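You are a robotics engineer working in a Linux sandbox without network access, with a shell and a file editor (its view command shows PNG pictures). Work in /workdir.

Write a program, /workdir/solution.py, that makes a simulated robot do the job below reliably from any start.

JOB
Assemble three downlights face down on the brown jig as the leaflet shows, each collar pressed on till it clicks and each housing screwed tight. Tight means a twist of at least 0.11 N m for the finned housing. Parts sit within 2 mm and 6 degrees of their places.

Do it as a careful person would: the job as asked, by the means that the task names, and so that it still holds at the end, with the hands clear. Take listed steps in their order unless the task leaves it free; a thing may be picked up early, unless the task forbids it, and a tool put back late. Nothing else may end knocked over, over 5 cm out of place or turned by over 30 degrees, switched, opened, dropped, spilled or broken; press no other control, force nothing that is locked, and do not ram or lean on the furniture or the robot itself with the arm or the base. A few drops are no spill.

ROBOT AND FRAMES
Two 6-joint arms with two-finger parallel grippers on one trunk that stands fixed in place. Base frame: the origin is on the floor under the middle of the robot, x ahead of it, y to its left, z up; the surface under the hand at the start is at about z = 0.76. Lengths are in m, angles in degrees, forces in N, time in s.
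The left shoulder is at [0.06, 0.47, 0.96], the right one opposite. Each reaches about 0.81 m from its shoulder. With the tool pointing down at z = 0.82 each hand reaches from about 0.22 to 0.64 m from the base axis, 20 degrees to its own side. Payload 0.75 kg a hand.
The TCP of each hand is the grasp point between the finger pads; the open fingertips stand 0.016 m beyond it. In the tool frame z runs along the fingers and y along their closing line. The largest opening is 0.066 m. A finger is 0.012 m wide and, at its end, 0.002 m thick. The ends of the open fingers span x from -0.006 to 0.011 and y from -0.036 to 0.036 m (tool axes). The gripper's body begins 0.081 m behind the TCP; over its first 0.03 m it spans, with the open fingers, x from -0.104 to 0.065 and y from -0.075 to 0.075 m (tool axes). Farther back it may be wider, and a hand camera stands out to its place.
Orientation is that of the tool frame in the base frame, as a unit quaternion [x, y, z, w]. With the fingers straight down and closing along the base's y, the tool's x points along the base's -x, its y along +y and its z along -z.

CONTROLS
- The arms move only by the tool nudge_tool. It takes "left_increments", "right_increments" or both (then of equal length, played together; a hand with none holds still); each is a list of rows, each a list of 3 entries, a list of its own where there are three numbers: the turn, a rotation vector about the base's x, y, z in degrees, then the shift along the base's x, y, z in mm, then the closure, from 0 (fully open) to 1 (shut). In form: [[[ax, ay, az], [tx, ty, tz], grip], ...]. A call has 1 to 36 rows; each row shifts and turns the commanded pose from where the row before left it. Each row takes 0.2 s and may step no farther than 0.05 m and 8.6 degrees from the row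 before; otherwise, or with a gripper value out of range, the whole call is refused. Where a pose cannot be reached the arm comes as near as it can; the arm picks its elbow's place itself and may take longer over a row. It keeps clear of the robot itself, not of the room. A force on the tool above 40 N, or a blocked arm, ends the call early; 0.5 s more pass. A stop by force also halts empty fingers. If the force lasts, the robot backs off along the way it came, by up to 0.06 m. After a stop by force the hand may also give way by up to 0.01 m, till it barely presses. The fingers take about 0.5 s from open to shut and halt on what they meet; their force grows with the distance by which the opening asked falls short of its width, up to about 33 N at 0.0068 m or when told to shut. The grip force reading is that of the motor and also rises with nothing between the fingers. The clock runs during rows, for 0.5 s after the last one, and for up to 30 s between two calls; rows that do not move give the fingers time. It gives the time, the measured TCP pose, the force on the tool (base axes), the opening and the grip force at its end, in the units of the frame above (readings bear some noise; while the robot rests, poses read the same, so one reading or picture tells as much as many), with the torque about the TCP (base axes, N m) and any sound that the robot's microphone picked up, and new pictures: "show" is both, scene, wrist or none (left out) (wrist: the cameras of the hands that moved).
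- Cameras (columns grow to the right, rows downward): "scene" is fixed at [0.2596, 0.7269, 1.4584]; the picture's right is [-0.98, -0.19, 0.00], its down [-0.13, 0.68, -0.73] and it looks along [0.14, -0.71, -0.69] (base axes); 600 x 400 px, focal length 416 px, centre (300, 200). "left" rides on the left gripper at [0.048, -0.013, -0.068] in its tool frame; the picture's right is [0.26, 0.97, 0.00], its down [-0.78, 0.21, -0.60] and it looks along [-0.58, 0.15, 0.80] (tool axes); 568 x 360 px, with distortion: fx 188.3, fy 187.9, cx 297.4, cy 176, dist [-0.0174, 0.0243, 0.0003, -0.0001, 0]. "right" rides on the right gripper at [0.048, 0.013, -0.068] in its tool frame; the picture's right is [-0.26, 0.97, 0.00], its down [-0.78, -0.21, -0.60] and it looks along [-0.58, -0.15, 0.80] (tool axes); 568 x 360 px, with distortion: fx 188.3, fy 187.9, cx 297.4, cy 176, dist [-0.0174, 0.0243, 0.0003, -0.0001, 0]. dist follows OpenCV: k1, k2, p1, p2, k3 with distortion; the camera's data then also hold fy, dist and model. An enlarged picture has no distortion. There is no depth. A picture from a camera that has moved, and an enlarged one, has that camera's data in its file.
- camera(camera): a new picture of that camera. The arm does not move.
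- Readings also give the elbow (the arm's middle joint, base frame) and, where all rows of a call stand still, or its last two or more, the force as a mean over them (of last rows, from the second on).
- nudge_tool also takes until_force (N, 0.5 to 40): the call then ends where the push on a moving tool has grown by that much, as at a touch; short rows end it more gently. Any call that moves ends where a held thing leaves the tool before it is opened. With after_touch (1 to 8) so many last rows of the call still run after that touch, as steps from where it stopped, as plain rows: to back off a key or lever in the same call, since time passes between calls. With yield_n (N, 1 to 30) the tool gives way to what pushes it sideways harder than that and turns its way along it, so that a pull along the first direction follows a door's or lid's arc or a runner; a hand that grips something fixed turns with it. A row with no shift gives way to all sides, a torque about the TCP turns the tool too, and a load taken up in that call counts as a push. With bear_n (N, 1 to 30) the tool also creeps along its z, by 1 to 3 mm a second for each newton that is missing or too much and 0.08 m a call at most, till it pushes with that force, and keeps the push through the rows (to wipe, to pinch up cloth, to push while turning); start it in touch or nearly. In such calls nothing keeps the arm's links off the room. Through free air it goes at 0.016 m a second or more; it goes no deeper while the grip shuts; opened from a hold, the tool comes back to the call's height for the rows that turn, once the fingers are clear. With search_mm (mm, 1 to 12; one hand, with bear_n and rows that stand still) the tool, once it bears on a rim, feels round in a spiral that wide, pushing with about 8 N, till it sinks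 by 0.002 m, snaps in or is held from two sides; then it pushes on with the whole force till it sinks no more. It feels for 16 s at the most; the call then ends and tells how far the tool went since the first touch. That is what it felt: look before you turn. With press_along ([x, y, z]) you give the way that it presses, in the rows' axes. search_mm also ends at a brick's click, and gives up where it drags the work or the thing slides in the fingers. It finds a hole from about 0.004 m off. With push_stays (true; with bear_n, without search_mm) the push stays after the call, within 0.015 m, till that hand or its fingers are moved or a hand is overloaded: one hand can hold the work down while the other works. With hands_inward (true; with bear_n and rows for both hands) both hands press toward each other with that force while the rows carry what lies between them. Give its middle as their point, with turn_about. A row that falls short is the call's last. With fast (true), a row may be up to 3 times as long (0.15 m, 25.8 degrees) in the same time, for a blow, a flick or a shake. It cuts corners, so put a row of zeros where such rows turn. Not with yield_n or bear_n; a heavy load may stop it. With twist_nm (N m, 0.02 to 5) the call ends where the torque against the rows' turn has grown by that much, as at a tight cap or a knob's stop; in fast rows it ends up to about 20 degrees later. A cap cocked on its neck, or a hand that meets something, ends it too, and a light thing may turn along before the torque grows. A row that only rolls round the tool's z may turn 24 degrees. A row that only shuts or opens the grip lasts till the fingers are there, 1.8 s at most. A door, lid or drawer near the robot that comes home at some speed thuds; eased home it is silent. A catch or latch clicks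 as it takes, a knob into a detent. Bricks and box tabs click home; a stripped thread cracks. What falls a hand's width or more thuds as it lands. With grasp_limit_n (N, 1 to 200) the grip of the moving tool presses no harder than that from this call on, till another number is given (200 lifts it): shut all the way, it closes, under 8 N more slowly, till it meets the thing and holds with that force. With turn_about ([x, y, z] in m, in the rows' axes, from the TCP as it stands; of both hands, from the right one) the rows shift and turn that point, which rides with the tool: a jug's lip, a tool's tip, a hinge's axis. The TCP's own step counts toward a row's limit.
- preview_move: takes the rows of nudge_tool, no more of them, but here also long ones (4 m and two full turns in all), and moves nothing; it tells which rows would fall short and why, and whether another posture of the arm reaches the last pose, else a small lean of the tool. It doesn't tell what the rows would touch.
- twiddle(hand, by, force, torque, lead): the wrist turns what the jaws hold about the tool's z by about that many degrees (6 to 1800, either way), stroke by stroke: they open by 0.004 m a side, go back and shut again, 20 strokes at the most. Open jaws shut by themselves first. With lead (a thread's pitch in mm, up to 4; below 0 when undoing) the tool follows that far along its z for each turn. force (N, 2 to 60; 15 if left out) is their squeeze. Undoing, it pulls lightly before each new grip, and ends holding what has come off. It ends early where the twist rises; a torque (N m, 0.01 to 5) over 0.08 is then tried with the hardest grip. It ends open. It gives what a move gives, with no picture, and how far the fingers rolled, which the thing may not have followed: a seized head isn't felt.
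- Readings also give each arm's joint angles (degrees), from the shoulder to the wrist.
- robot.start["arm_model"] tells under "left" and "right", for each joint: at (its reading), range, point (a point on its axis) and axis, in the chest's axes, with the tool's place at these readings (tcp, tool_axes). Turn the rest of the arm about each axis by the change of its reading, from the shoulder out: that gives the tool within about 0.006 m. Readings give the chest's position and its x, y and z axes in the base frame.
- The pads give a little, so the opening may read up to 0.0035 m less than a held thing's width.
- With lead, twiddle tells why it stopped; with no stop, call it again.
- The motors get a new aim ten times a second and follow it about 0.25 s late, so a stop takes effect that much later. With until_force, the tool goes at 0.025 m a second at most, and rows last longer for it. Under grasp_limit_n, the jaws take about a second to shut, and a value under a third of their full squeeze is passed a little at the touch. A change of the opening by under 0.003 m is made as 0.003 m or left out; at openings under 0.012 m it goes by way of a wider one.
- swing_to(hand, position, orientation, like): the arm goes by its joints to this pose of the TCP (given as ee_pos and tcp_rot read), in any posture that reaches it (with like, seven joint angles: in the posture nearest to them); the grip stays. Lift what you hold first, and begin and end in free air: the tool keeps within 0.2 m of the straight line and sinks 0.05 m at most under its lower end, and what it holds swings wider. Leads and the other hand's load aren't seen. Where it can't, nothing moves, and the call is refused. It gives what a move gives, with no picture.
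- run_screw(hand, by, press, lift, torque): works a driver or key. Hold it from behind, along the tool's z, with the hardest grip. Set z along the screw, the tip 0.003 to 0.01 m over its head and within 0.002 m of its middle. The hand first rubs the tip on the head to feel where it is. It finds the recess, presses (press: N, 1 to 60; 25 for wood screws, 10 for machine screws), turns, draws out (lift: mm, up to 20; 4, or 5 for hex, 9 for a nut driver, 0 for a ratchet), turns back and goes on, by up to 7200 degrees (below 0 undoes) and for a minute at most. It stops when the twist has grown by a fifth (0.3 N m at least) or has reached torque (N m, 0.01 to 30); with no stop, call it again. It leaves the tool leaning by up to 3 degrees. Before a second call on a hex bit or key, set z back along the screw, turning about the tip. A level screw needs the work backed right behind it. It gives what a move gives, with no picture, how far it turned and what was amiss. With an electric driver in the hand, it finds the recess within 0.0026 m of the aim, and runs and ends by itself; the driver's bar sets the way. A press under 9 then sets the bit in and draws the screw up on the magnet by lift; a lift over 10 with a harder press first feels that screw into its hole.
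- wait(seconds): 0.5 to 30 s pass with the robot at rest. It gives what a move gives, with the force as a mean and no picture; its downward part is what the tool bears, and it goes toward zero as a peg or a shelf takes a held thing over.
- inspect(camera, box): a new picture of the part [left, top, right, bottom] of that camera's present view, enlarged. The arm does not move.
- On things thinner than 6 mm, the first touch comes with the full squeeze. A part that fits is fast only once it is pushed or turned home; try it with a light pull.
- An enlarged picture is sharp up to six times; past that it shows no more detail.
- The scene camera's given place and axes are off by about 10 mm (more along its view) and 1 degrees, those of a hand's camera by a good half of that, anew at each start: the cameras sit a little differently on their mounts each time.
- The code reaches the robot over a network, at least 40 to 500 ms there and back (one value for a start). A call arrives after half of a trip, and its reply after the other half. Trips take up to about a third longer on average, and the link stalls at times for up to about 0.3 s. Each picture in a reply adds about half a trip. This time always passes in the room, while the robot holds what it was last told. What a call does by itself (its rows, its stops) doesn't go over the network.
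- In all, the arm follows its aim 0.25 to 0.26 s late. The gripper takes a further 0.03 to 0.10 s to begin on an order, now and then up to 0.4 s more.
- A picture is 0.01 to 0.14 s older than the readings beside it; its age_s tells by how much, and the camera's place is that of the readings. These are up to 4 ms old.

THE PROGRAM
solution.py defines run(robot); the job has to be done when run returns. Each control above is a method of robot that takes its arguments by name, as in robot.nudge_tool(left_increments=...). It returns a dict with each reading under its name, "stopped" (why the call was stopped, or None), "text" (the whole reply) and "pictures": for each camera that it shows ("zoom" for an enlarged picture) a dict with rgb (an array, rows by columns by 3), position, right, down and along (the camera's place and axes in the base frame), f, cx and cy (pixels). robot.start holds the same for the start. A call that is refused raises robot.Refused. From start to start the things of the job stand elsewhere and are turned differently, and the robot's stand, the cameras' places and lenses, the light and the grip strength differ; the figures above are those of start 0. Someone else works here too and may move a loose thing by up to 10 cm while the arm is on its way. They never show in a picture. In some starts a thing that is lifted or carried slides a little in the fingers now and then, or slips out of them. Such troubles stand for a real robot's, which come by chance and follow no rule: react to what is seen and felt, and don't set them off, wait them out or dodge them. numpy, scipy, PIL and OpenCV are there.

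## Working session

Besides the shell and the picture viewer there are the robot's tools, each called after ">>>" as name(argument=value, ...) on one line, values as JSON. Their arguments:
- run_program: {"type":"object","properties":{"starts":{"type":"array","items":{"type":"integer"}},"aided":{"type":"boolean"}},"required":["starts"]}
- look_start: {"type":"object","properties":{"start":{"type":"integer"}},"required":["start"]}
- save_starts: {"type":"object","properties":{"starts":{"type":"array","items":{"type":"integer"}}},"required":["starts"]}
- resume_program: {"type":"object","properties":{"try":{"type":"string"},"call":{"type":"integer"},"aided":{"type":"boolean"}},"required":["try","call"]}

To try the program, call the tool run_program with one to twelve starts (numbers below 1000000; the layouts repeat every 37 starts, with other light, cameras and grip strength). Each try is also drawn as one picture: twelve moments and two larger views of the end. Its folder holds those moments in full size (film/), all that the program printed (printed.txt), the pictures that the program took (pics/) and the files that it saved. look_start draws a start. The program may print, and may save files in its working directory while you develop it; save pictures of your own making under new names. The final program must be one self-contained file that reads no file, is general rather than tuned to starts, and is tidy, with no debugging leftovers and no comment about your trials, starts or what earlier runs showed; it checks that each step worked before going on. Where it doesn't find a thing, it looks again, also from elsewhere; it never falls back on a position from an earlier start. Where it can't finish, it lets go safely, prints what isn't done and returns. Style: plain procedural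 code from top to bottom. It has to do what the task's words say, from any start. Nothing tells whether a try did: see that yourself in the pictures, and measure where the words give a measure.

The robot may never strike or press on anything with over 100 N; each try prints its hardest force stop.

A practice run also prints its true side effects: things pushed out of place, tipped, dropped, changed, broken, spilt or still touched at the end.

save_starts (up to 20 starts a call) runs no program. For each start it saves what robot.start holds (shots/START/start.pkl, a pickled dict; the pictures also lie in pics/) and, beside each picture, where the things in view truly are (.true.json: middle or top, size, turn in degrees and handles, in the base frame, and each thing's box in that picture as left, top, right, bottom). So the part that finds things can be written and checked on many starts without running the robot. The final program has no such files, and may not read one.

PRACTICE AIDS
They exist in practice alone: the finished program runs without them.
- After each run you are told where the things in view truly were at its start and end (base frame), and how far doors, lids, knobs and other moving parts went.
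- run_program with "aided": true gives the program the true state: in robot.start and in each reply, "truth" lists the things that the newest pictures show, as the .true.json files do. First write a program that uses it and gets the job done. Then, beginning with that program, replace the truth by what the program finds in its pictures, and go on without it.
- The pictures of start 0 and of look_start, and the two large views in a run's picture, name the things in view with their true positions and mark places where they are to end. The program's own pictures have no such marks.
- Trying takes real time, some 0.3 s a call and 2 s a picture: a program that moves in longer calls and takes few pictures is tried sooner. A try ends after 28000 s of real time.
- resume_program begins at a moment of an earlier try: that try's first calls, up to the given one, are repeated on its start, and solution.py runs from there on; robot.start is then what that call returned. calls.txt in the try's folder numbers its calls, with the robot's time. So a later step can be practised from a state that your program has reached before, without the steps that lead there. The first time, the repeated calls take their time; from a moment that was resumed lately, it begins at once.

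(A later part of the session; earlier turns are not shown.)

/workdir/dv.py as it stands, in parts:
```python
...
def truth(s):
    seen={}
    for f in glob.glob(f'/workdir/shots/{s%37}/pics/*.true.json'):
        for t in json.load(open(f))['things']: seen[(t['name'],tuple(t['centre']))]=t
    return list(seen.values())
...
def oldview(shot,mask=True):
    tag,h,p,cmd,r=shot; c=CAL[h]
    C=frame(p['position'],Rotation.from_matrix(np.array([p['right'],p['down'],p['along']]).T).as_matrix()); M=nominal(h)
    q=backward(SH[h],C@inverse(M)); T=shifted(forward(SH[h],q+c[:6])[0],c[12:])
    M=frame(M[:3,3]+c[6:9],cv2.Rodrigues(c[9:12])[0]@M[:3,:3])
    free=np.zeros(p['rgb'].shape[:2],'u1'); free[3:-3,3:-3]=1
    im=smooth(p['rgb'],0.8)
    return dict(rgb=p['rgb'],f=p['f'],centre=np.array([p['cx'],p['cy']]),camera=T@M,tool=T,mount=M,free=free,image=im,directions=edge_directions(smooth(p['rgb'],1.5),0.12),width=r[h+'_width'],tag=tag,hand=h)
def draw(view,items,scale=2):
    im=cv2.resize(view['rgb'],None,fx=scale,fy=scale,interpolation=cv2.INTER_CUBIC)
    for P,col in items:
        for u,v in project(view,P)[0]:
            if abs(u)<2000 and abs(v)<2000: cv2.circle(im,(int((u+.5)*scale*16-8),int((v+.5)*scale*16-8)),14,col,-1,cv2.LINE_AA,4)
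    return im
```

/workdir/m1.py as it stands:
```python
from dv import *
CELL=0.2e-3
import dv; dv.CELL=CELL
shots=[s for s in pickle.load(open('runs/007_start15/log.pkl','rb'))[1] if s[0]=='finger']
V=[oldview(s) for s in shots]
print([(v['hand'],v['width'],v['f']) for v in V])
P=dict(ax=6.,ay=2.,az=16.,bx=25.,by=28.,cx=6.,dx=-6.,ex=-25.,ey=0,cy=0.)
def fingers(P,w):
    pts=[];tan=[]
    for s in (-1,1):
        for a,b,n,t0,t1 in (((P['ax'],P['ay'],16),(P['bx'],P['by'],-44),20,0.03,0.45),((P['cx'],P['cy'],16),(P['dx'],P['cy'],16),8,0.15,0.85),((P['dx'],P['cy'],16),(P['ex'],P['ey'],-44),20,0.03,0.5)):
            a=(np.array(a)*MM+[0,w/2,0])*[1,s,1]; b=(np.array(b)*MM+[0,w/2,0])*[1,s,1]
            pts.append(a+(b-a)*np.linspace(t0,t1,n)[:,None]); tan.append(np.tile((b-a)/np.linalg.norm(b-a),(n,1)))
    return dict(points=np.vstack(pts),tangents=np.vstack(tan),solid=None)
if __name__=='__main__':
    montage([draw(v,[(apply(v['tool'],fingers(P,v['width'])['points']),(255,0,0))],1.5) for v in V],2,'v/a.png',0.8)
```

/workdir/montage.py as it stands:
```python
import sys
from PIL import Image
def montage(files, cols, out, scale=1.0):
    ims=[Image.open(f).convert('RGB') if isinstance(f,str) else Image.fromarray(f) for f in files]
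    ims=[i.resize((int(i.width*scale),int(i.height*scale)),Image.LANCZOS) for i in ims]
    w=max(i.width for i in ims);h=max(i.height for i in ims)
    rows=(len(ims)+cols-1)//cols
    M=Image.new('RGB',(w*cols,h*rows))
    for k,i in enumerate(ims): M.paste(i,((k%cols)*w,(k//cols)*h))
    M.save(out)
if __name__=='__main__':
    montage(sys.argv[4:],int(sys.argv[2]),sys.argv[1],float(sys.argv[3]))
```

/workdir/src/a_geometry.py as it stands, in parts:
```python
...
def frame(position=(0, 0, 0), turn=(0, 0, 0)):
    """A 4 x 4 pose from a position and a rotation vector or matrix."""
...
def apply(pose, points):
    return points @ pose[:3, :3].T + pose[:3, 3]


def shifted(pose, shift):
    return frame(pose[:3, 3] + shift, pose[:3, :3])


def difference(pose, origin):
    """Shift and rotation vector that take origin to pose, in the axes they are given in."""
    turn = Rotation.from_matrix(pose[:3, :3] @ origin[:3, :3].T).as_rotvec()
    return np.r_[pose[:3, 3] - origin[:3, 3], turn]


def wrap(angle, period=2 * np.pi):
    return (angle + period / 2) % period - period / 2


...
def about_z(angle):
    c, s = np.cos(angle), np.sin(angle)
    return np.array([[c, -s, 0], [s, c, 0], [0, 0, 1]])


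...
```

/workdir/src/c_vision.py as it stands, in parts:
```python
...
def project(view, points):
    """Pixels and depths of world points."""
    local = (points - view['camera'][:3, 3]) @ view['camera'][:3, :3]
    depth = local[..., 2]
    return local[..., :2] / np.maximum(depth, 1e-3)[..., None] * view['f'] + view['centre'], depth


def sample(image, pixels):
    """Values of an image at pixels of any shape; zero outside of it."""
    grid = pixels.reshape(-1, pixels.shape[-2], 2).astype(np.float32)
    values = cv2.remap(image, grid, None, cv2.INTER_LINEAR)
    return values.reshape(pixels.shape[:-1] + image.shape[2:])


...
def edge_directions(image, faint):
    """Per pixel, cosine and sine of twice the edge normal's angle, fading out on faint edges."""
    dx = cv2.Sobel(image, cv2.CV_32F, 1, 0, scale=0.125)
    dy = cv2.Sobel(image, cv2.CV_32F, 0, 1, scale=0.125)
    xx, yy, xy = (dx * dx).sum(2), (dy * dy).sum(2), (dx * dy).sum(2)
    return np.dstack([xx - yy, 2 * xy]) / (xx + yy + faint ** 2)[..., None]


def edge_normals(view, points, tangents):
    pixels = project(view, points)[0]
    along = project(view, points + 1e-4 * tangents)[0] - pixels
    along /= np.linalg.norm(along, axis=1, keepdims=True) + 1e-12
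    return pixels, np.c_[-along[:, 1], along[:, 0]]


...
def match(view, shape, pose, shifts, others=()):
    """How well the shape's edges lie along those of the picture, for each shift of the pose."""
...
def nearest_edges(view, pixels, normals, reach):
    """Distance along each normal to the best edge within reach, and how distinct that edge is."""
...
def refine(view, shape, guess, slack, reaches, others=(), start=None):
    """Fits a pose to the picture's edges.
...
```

View /workdir/v/a.png

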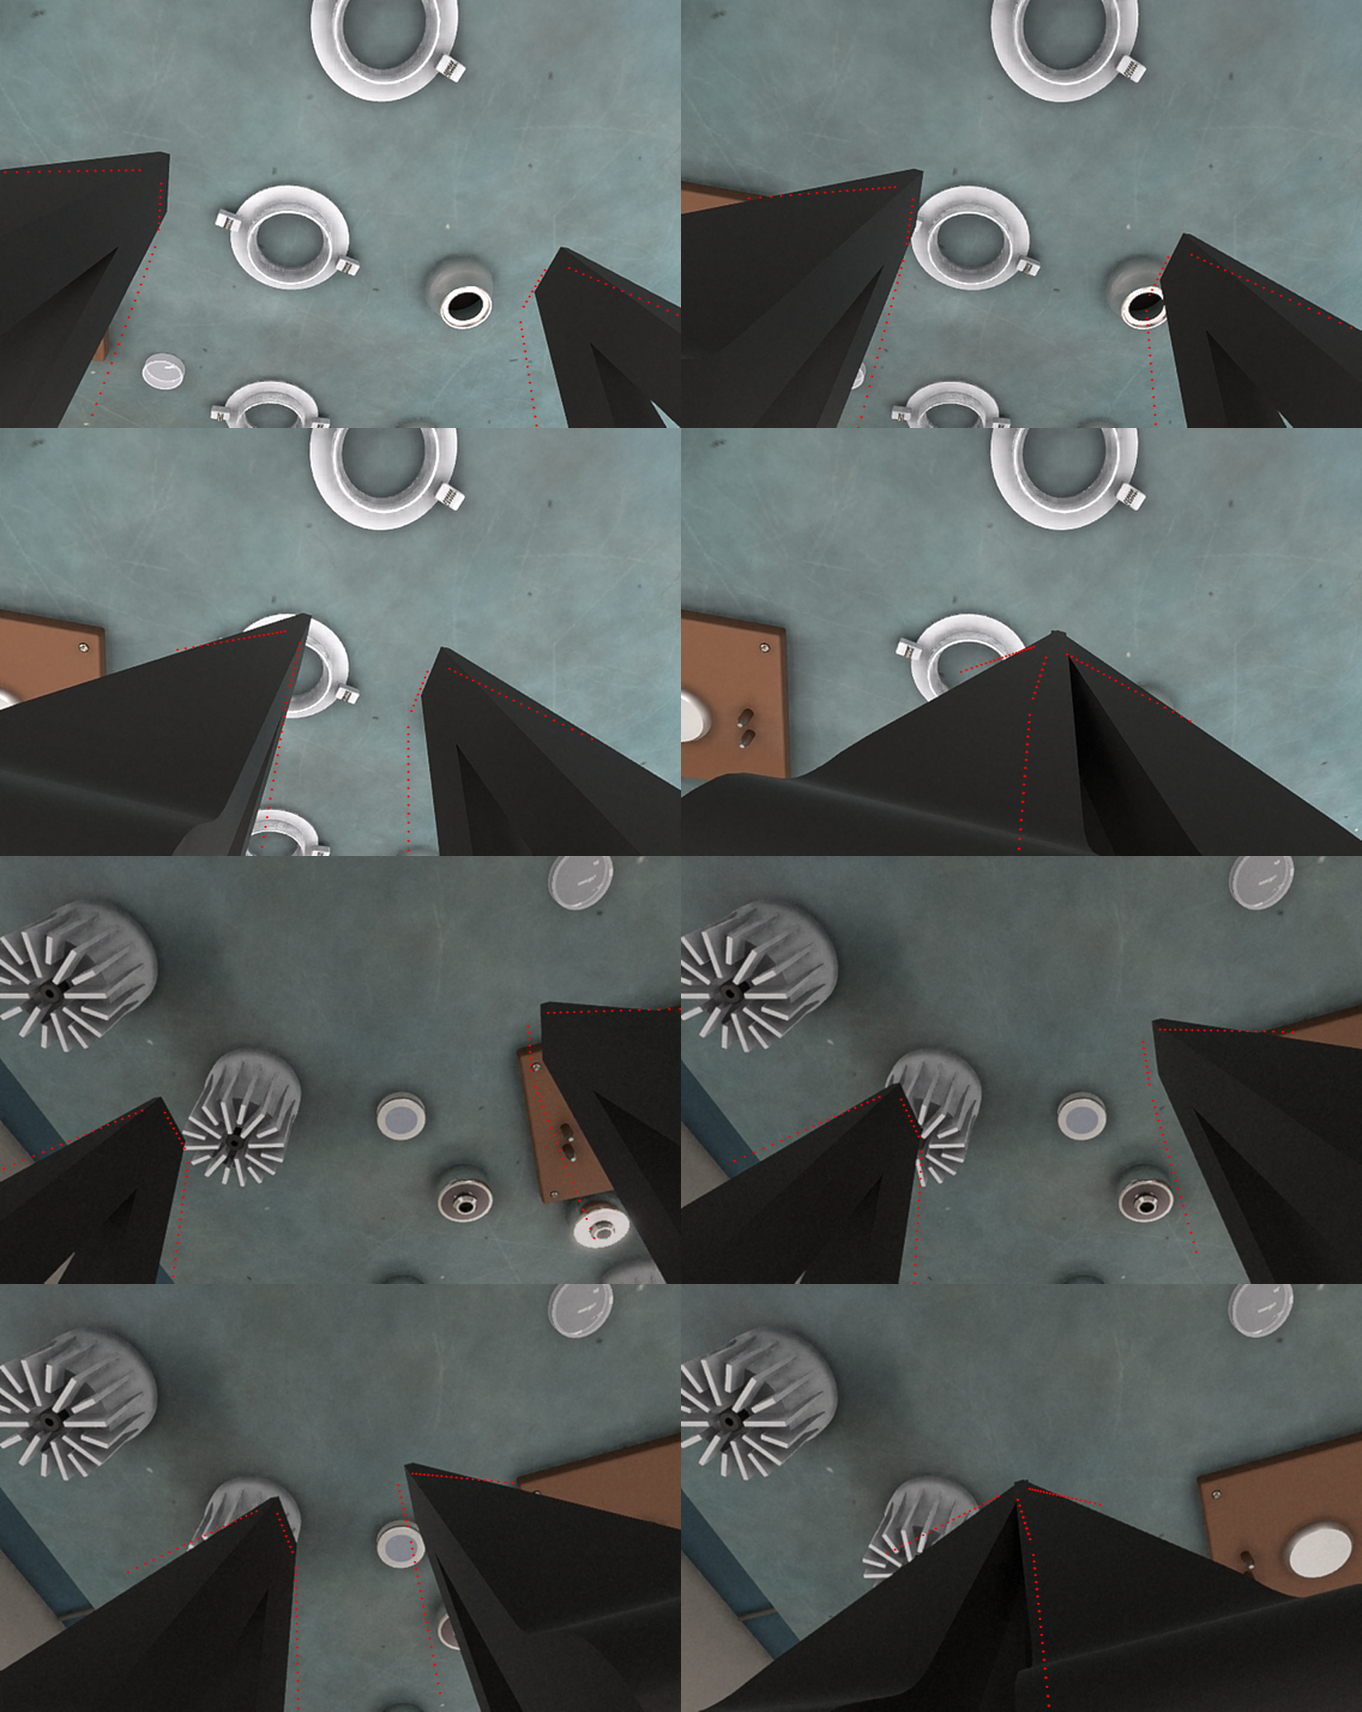

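```bash
cd /workdir; cat > m2.py <<'E'
from m1 import *
V=[v for v in V if v['width']>0.01]+[v for v in V if v['width']<0.01]
from scipy.ndimage import distance_transform_edt as edt
for v in V:
    g=cv2.GaussianBlur(v['rgb'].astype('f4'),(0,0),0.7)
    m=(g.max(2)<68).astype('u1'); m=cv2.morphologyEx(m,cv2.MORPH_OPEN,np.ones((3,3)))
    n,l=cv2.connectedComponents(m); m=np.isin(l,[k for k in np.unique(l[-1]) if k and (l==k).sum()>5000])
    v['sd']=(edt(~m)-edt(m)).astype('f4')
keys=list(P); hands=['left','right']
def unpack(x): return dict(zip(keys,x[:len(keys)])),{h:x[len(keys)+6*i:len(keys)+6*i+6] for i,h in enumerate(hands)}
def pts(v,PP,m):
    f=fingers(PP,v['width']); T=v['tool']@frame(m[:3]*MM,m[3:]*DEG); k=np.ones(len(f['points']),bool)
    if v['width']<0.03: k=(np.arange(96)%48<20)
    return apply(T,f['points'][k]),f['tangents'][k]@T[:3,:3].T
def pri(x):
    PP,M=unpack(x); return np.r_[np.concatenate([M[h]/[1,1,3,.3,.3,1.5] for h in hands])*0.3,(PP['az']-16),(PP['cx']+PP['dx'])*1,PP['cy']*3,PP['ey']*0.3,(PP['ax']-PP['cx']-0.3)*3]
def res(x):
    PP,M=unpack(x); o=[]
    for v in V:
        uv=project(v,pts(v,PP,M[v['hand']])[0])[0]; o.append(map_coordinates(v['sd'],uv.T[::-1],order=1,mode='nearest')*((uv[:,0]>0)&(uv[:,0]<567)&(uv[:,1]<356)))
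    return np.r_[np.concatenate(o),pri(x)]
x=np.r_[list(P.values()),np.zeros(12)]
x=least_squares(res,x,loss='cauchy',f_scale=3,diff_step=None).x; x=least_squares(res,x,loss='cauchy',f_scale=0.7).x
for it in range(3):
    PP,M=unpack(x); O=[]
    for v in V:
        px,n=edge_normals(v,*pts(v,PP,M[v['hand']])); g,s=nearest_edges(v,px,n,2.5); O.append((px+n*g[:,None],n,s))
    def res2(x):
        PP,M=unpack(x)
        return np.r_[np.concatenate([((project(v,pts(v,PP,M[v['hand']])[0])[0]-t)*n).sum(1)*s for v,(t,n,s) in zip(V,O)]),pri(x)]
    r=least_squares(res2,x,loss='cauchy',f_scale=0.4); x=r.x; print(np.median(np.abs(r.fun)),np.percentile(np.abs(r.fun),90))
PP,M=unpack(x); print({k:round(v,2) for k,v in PP.items()},M)
montage([draw(v,[(pts(v,PP,M[v['hand']])[0],(255,0,0))],1.5) for v in V[::2]],2,'v/a.png',0.7)
E
python m2.py
```

```text
[('left', 0.066, 440.4), ('left', 0.044, 440.4), ('left', 0.022, 440.4), ('left', 0.0, 440.4), ('right', 0.066, 440.4), ('right', 0.044, 440.4), ('right', 0.022, 440.4), ('right', 0.0, 440.4)]
0.07109064960257135 0.3703627627296432
0.07404669111693246 0.40720412867350947
0.07568241136200896 0.40418001472182785
{'ax': np.float64(8.13), 'ay': np.float64(1.76), 'az': np.float64(16.0), 'bx': np.float64(20.53), 'by': np.float64(27.74), 'cx': np.float64(7.83), 'dx': np.float64(-1.79), 'ex': np.float64(-22.33), 'ey': np.float64(5.53), 'cy': np.float64(-0.08)} {'left': array([ 0.767,  0.811,  0.688, -0.146,  0.029, -0.04 ]), 'right': array([ 0.009,  1.767, -1.56 ,  0.243,  0.059,  0.153])}
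```

```bash
cd /workdir; cat > src/b_shapes.py <<'E'
# ---------------------------------------------------------------- what the things look like

CELL = 0.2 * MM


def circle(radius, height, y=0.0, count=72):
    """Points and tangents of a level circle; sizes in mm."""
    angle = np.arange(count) * 2 * np.pi / count
    c, s = np.cos(angle), np.sin(angle)
    return np.c_[radius * c, radius * s + y, np.full(count, height)] * MM, np.c_[-s, c, np.zeros(count)]


def line(start, end, count):
    """Points and tangents of a straight edge, clear of its ends; sizes in mm."""
    start, end = np.array(start) * MM, np.array(end) * MM
    points = start + (end - start) * ((np.arange(count) + 1) / (count + 1))[:, None]
    return points, np.tile((end - start) / np.linalg.norm(end - start), (count, 1))


def turned(edge, angle):
    return tuple(part @ about_z(angle).T for part in edge)


def make_shape(edges, profile=None):
    """A thing's visible edges and, for a round thing, the solid that its (r, z) profile sweeps."""
    solid = None
    if profile:
        solid = np.zeros((350, 250), np.uint8)
        cv2.fillPoly(solid, [np.round(np.array(profile) * MM / CELL).astype(np.int32)], 1)
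        solid = cv2.erode(solid, np.ones((3, 3)))
    return {'points': np.vstack([edge[0] for edge in edges]),
            'tangents': np.vstack([edge[1] for edge in edges]), 'solid': solid}


def finger_shape(width):
    """The edges that outline both fingers, in the tool frame."""
    edges = []
    for side in (-1, 1):
        def at(x, y, z):
            return x, side * (width / MM / 2 + y), z
        edges += [line(at(8.1, 1.76, 16), at(14.3, 14.75, -14), 20), line(at(7.5, 0, 16), at(-1.5, 0, 16), 8),
                  line(at(-1.8, 0, 16), at(-12.05, 2.75, -14), 20)]
    return make_shape(edges)


def finger_corners(width, side):
    """Corners of a block that holds one finger, in the tool frame."""
    corners = np.array([(8.2, 0, 16), (8.2, 1.8, 16), (-1.8, 0, 16), (-1.8, 1.8, 16),
                        (21, 5, -44), (21, 28, -44), (-22.5, 5, -44), (-22.5, 28, -44)]) * MM
    return (corners + [0, width / 2, 0]) * [1, side, 1]


E
cat >> dv.py <<'E'
def maskfingers(v):
    for side in (-1,1):
        px=project(v,apply(v['tool']@frame([0,0.0013,0]),finger_corners(v['width'],side)))[0]
        hull=cv2.convexHull(np.clip(px,-2e4,2e4).astype(np.int32)); cv2.fillConvexPoly(v['free'],hull,0); cv2.polylines(v['free'],[hull],True,0,int(v['f']*0.02))
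    return v
E
cat > m3.py <<'E'
from dv import *
S={}
for run in ('010','016','020'):
    for s in pickle.load(open(f'runs/{run}_start15/log.pkl','rb'))[1]: S[run,s[0]]=s
T=truth(15)
M0={'led':([(14.65,9.4),(9.77,9.4)],[(0,0),(14.65,0),(14.65,9.4),(0,9.4)]),
 'lens':([(13,7.5),(11.8,7.5)],None),
 'collar':([(16.3,18),(18,17)],None),
 'bowl':([(10.6,23.6),(15.5,25.5),(22,0)],[(21,0),(22,0),(20,10),(15.5,18),(15.5,25.5),(13.5,26),(13.5,23.6),(10.6,23.6)]),
 'ring':([(35,0),(25,13),(23.3,13)],[(20.5,0),(35,0),(35,2.5),(25,2.5),(25,13),(23.3,13),(23.3,3),(20.5,3)])}
def grid(r,rz,step):
    a=np.arange(-r,r+1e-9,step); z=np.arange(-rz,rz+1e-9,step)
    return np.stack(np.meshgrid(a,a,z),-1).reshape(-1,3)*MM
def place(v,name):
    c=np.array([t['centre'] for t in T if name in t['name']]); c[:,2]=0.76
    px,d=project(v,c); return frame(c[np.argmin(np.linalg.norm(px-[284,178],axis=1)+1e6*(d<0))])
VV={}
for name,(circs,prof) in M0.items():
    sh=make_shape([circle(*c) for c in circs],prof); VV[name]=[]
    for key in (('010',name+'_pre'),('010',name+'_at'),('010',name+'_shut'),('016',name+'_pre'),('016',name+'_shut')):
        v=maskfingers(oldview(S[key])); g=place(v,name); G=grid(3,1,0.25); sc=match(v,sh,g,G); g2=shifted(g,G[sc.argmax()])
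        p,share=refine(v,sh,g2,np.array([2*MM,2*MM,1*MM,.003,.003,1e-4]),(4,2.5,2))
        VV[name].append((v,p)); print(name,key,round(v['f']),sc.max().round(2),round(share,2),(difference(p,g)*1000).round(1))
if __name__=='__main__':
    out=[]
    for name,L in VV.items():
        rr=np.arange(2,38 if name=='ring' else 24,0.05); zz=np.arange(-2,28,0.05)[::-1] if name in('bowl','collar') else np.arange(-2,16,0.05)[::-1]
        H=np.zeros((len(zz),len(rr)))
        for v,p in L:
            D=edge_directions(v['image'],0.3)*v['free'][...,None]
            for a in np.arange(0,2*np.pi,0.06):
                u=np.array([np.cos(a),np.sin(a),0]); X=apply(p,(rr[None,:,None]*u+zz[:,None,None]*UP)*MM); px=project(v,X)[0]
                t=project(v,X+1e-4*np.cross(UP,u))[0]-px; t/=np.linalg.norm(t,axis=2,keepdims=True); d=sample(D,px)
                H+=d[...,0]*(t[...,1]**2-t[...,0]**2)-d[...,1]*2*t[...,0]*t[...,1]
        H/=len(L)*105; pk=(H==maximum_filter(H,9))&(H>0.2)
        print(name,sorted([(round(float(H[i,j]),2),round(float(rr[j]),2),round(float(zz[i]),2)) for i,j in zip(*np.nonzero(pk))])[::-1][:12])
        im=cv2.applyColorMap(np.clip(H*330,0,255).astype('u1'),cv2.COLORMAP_INFERNO)[...,::-1].copy()
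        im[:,np.abs(wrap(rr,5))<0.02]=70; im[np.abs(wrap(zz,5))<0.02]=70; out.append(im)
    montage(out,3,'v/a.png',0.8)
E
python m3.py
```

```text
led ('010', 'led_pre') 796 0.92 0.56 [-1.5  1.8  1.6  0.   0.   0. ]
led ('010', 'led_at') 535 0.89 0.59 [-1.5  1.7  1.1 -0.   0.  -0. ]
led ('010', 'led_shut') 527 0.9 0.67 [ 0.4  2.1  0.4 -0.2 -0.1 -0. ]
led ('016', 'led_pre') 592 0.98 0.75 [-2.   1.7  1.1 -0.   0.   0. ]
led ('016', 'led_shut') 553 0.91 0.76 [-1.2  2.   1.3  0.1  0.2  0. ]
lens ('010', 'lens_pre') 806 0.67 0.47 [ 0.4  2.8  2.5 -0.2 -0.3 -0. ]
lens ('010', 'lens_at') 535 0.77 0.61 [ 0.6  3.2  2.1 -0.1 -0.2 -0. ]
lens ('010', 'lens_shut') 540 0.66 0.52 [3.1 1.  0.5 0.1 0.1 0. ]
lens ('016', 'lens_pre') 567 0.74 0.65 [ 0.9  3.8  1.9 -0.3 -0.6  0. ]
lens ('016', 'lens_shut') 549 0.67 0.42 [ 3.1  2.3  1.3 -0.2 -0.2  0. ]
collar ('010', 'collar_pre') 643 0.91 0.74 [-0.1  1.5 -0.3 -0.1 -0.4  0. ]
collar ('010', 'collar_at') 427 0.86 0.62 [-0.7  1.5 -0.  -0.  -0.6  0. ]
collar ('010', 'collar_shut') 424 0.87 0.65 [-0.6  0.3 -1.4  0.3  0.2  0. ]
collar ('016', 'collar_pre') 503 0.94 0.63 [-0.6  1.6 -0.4  0.1 -0.4 -0. ]
collar ('016', 'collar_shut') 482 0.87 0.49 [-1.9  1.1  1.4  0.6 -0.2  0. ]
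bowl ('010', 'bowl_pre') 643 0.88 0.81 [ 0.   2.6  2.3 -0.3 -0.6  0. ]
bowl ('010', 'bowl_at') 432 0.89 0.69 [ 1.2  2.1 -0.4  1.   1.  -0. ]
bowl ('010', 'bowl_shut') 426 0.91 0.66 [ 0.5 -0.4  0.5  0.6  0.   0. ]
bowl ('016', 'bowl_pre') 453 0.92 0.71 [ 2.3  2.4 -0.5  0.9  0.8 -0. ]
bowl ('016', 'bowl_shut') 458 0.77 0.61 [ 0.3 -0.4  0.8 -0.2 -0.3 -0. ]
ring ('010', 'ring_pre') 390 0.89 0.64 [ 1.5  1.8 -0.1 -0.1  0.4 -0. ]
ring ('010', 'ring_at') 280 0.86 0.59 [ 1.5  2.1  0.3 -0.2 -0.1  0. ]
ring ('010', 'ring_shut') 279 0.85 0.48 [ 2.2  2.4 -1.2  0.3  0.4 -0. ]
ring ('016', 'ring_pre') 336 0.93 0.72 [ 2.5  2.5 -0.1  0.1  0.1  0. ]
ring ('016', 'ring_shut') 337 0.94 0.74 [1.3 0.  1.  0.2 0.6 0. ]
led [(0.83, 9.9, 9.5), (0.78, 14.7, 9.2), (0.76, 14.9, 8.8), (0.41, 14.75, -0.05), (0.36, 14.65, 5.7), (0.36, 13.7, 4.25), (0.35, 15.1, 1.75), (0.35, 14.85, 6.3), (0.28, 13.3, 2.9), (0.28, 13.2, 4.95), (0.26, 13.9, 6.25), (0.25, 17.0, 6.1)]
lens [(0.73, 13.3, 7.15), (0.54, 11.8, 7.45), (0.53, 12.85, -1.25), (0.52, 13.35, -0.05), (0.4, 12.3, 8.75), (0.31, 12.65, 6.1), (0.3, 13.6, 5.15), (0.28, 11.8, 0.6), (0.26, 11.95, 1.75), (0.25, 14.05, -1.4), (0.25, 10.85, 3.15), (0.24, 11.15, 2.75)]
collar [(0.9, 4.9, 22.45), (0.8, 16.15, 17.45), (0.69, 8.05, 20.4), (0.66, 18.15, 16.75), (0.66, 18.0, 17.15), (0.62, 6.1, 22.15), (0.56, 5.55, 23.8), (0.52, 17.85, 15.45), (0.52, 17.6, 14.85), (0.47, 8.5, 18.8), (0.46, 16.75, 19.1), (0.34, 8.2, 15.45)]
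bowl [(0.87, 10.9, 23.35), (0.71, 15.5, 25.75), (0.63, 16.05, 24.6), (0.62, 14.9, 26.45), (0.49, 13.7, 23.65), (0.47, 14.1, 22.75), (0.45, 15.55, 23.05), (0.45, 14.8, 23.5), (0.44, 14.55, 23.95), (0.44, 14.2, 25.35), (0.44, 14.0, 24.6), (0.42, 14.65, 21.5)]
ring [(0.81, 23.45, 12.95), (0.74, 20.1, 2.8), (0.71, 19.95, 0.9), (0.7, 35.55, 3.0), (0.7, 24.65, 13.0), (0.53, 25.2, 11.25), (0.46, 23.15, 8.9), (0.46, 18.7, 5.0), (0.44, 22.8, 7.4), (0.4, 23.2, 6.6), (0.39, 25.5, 8.95), (0.38, 22.7, 3.0)]
```

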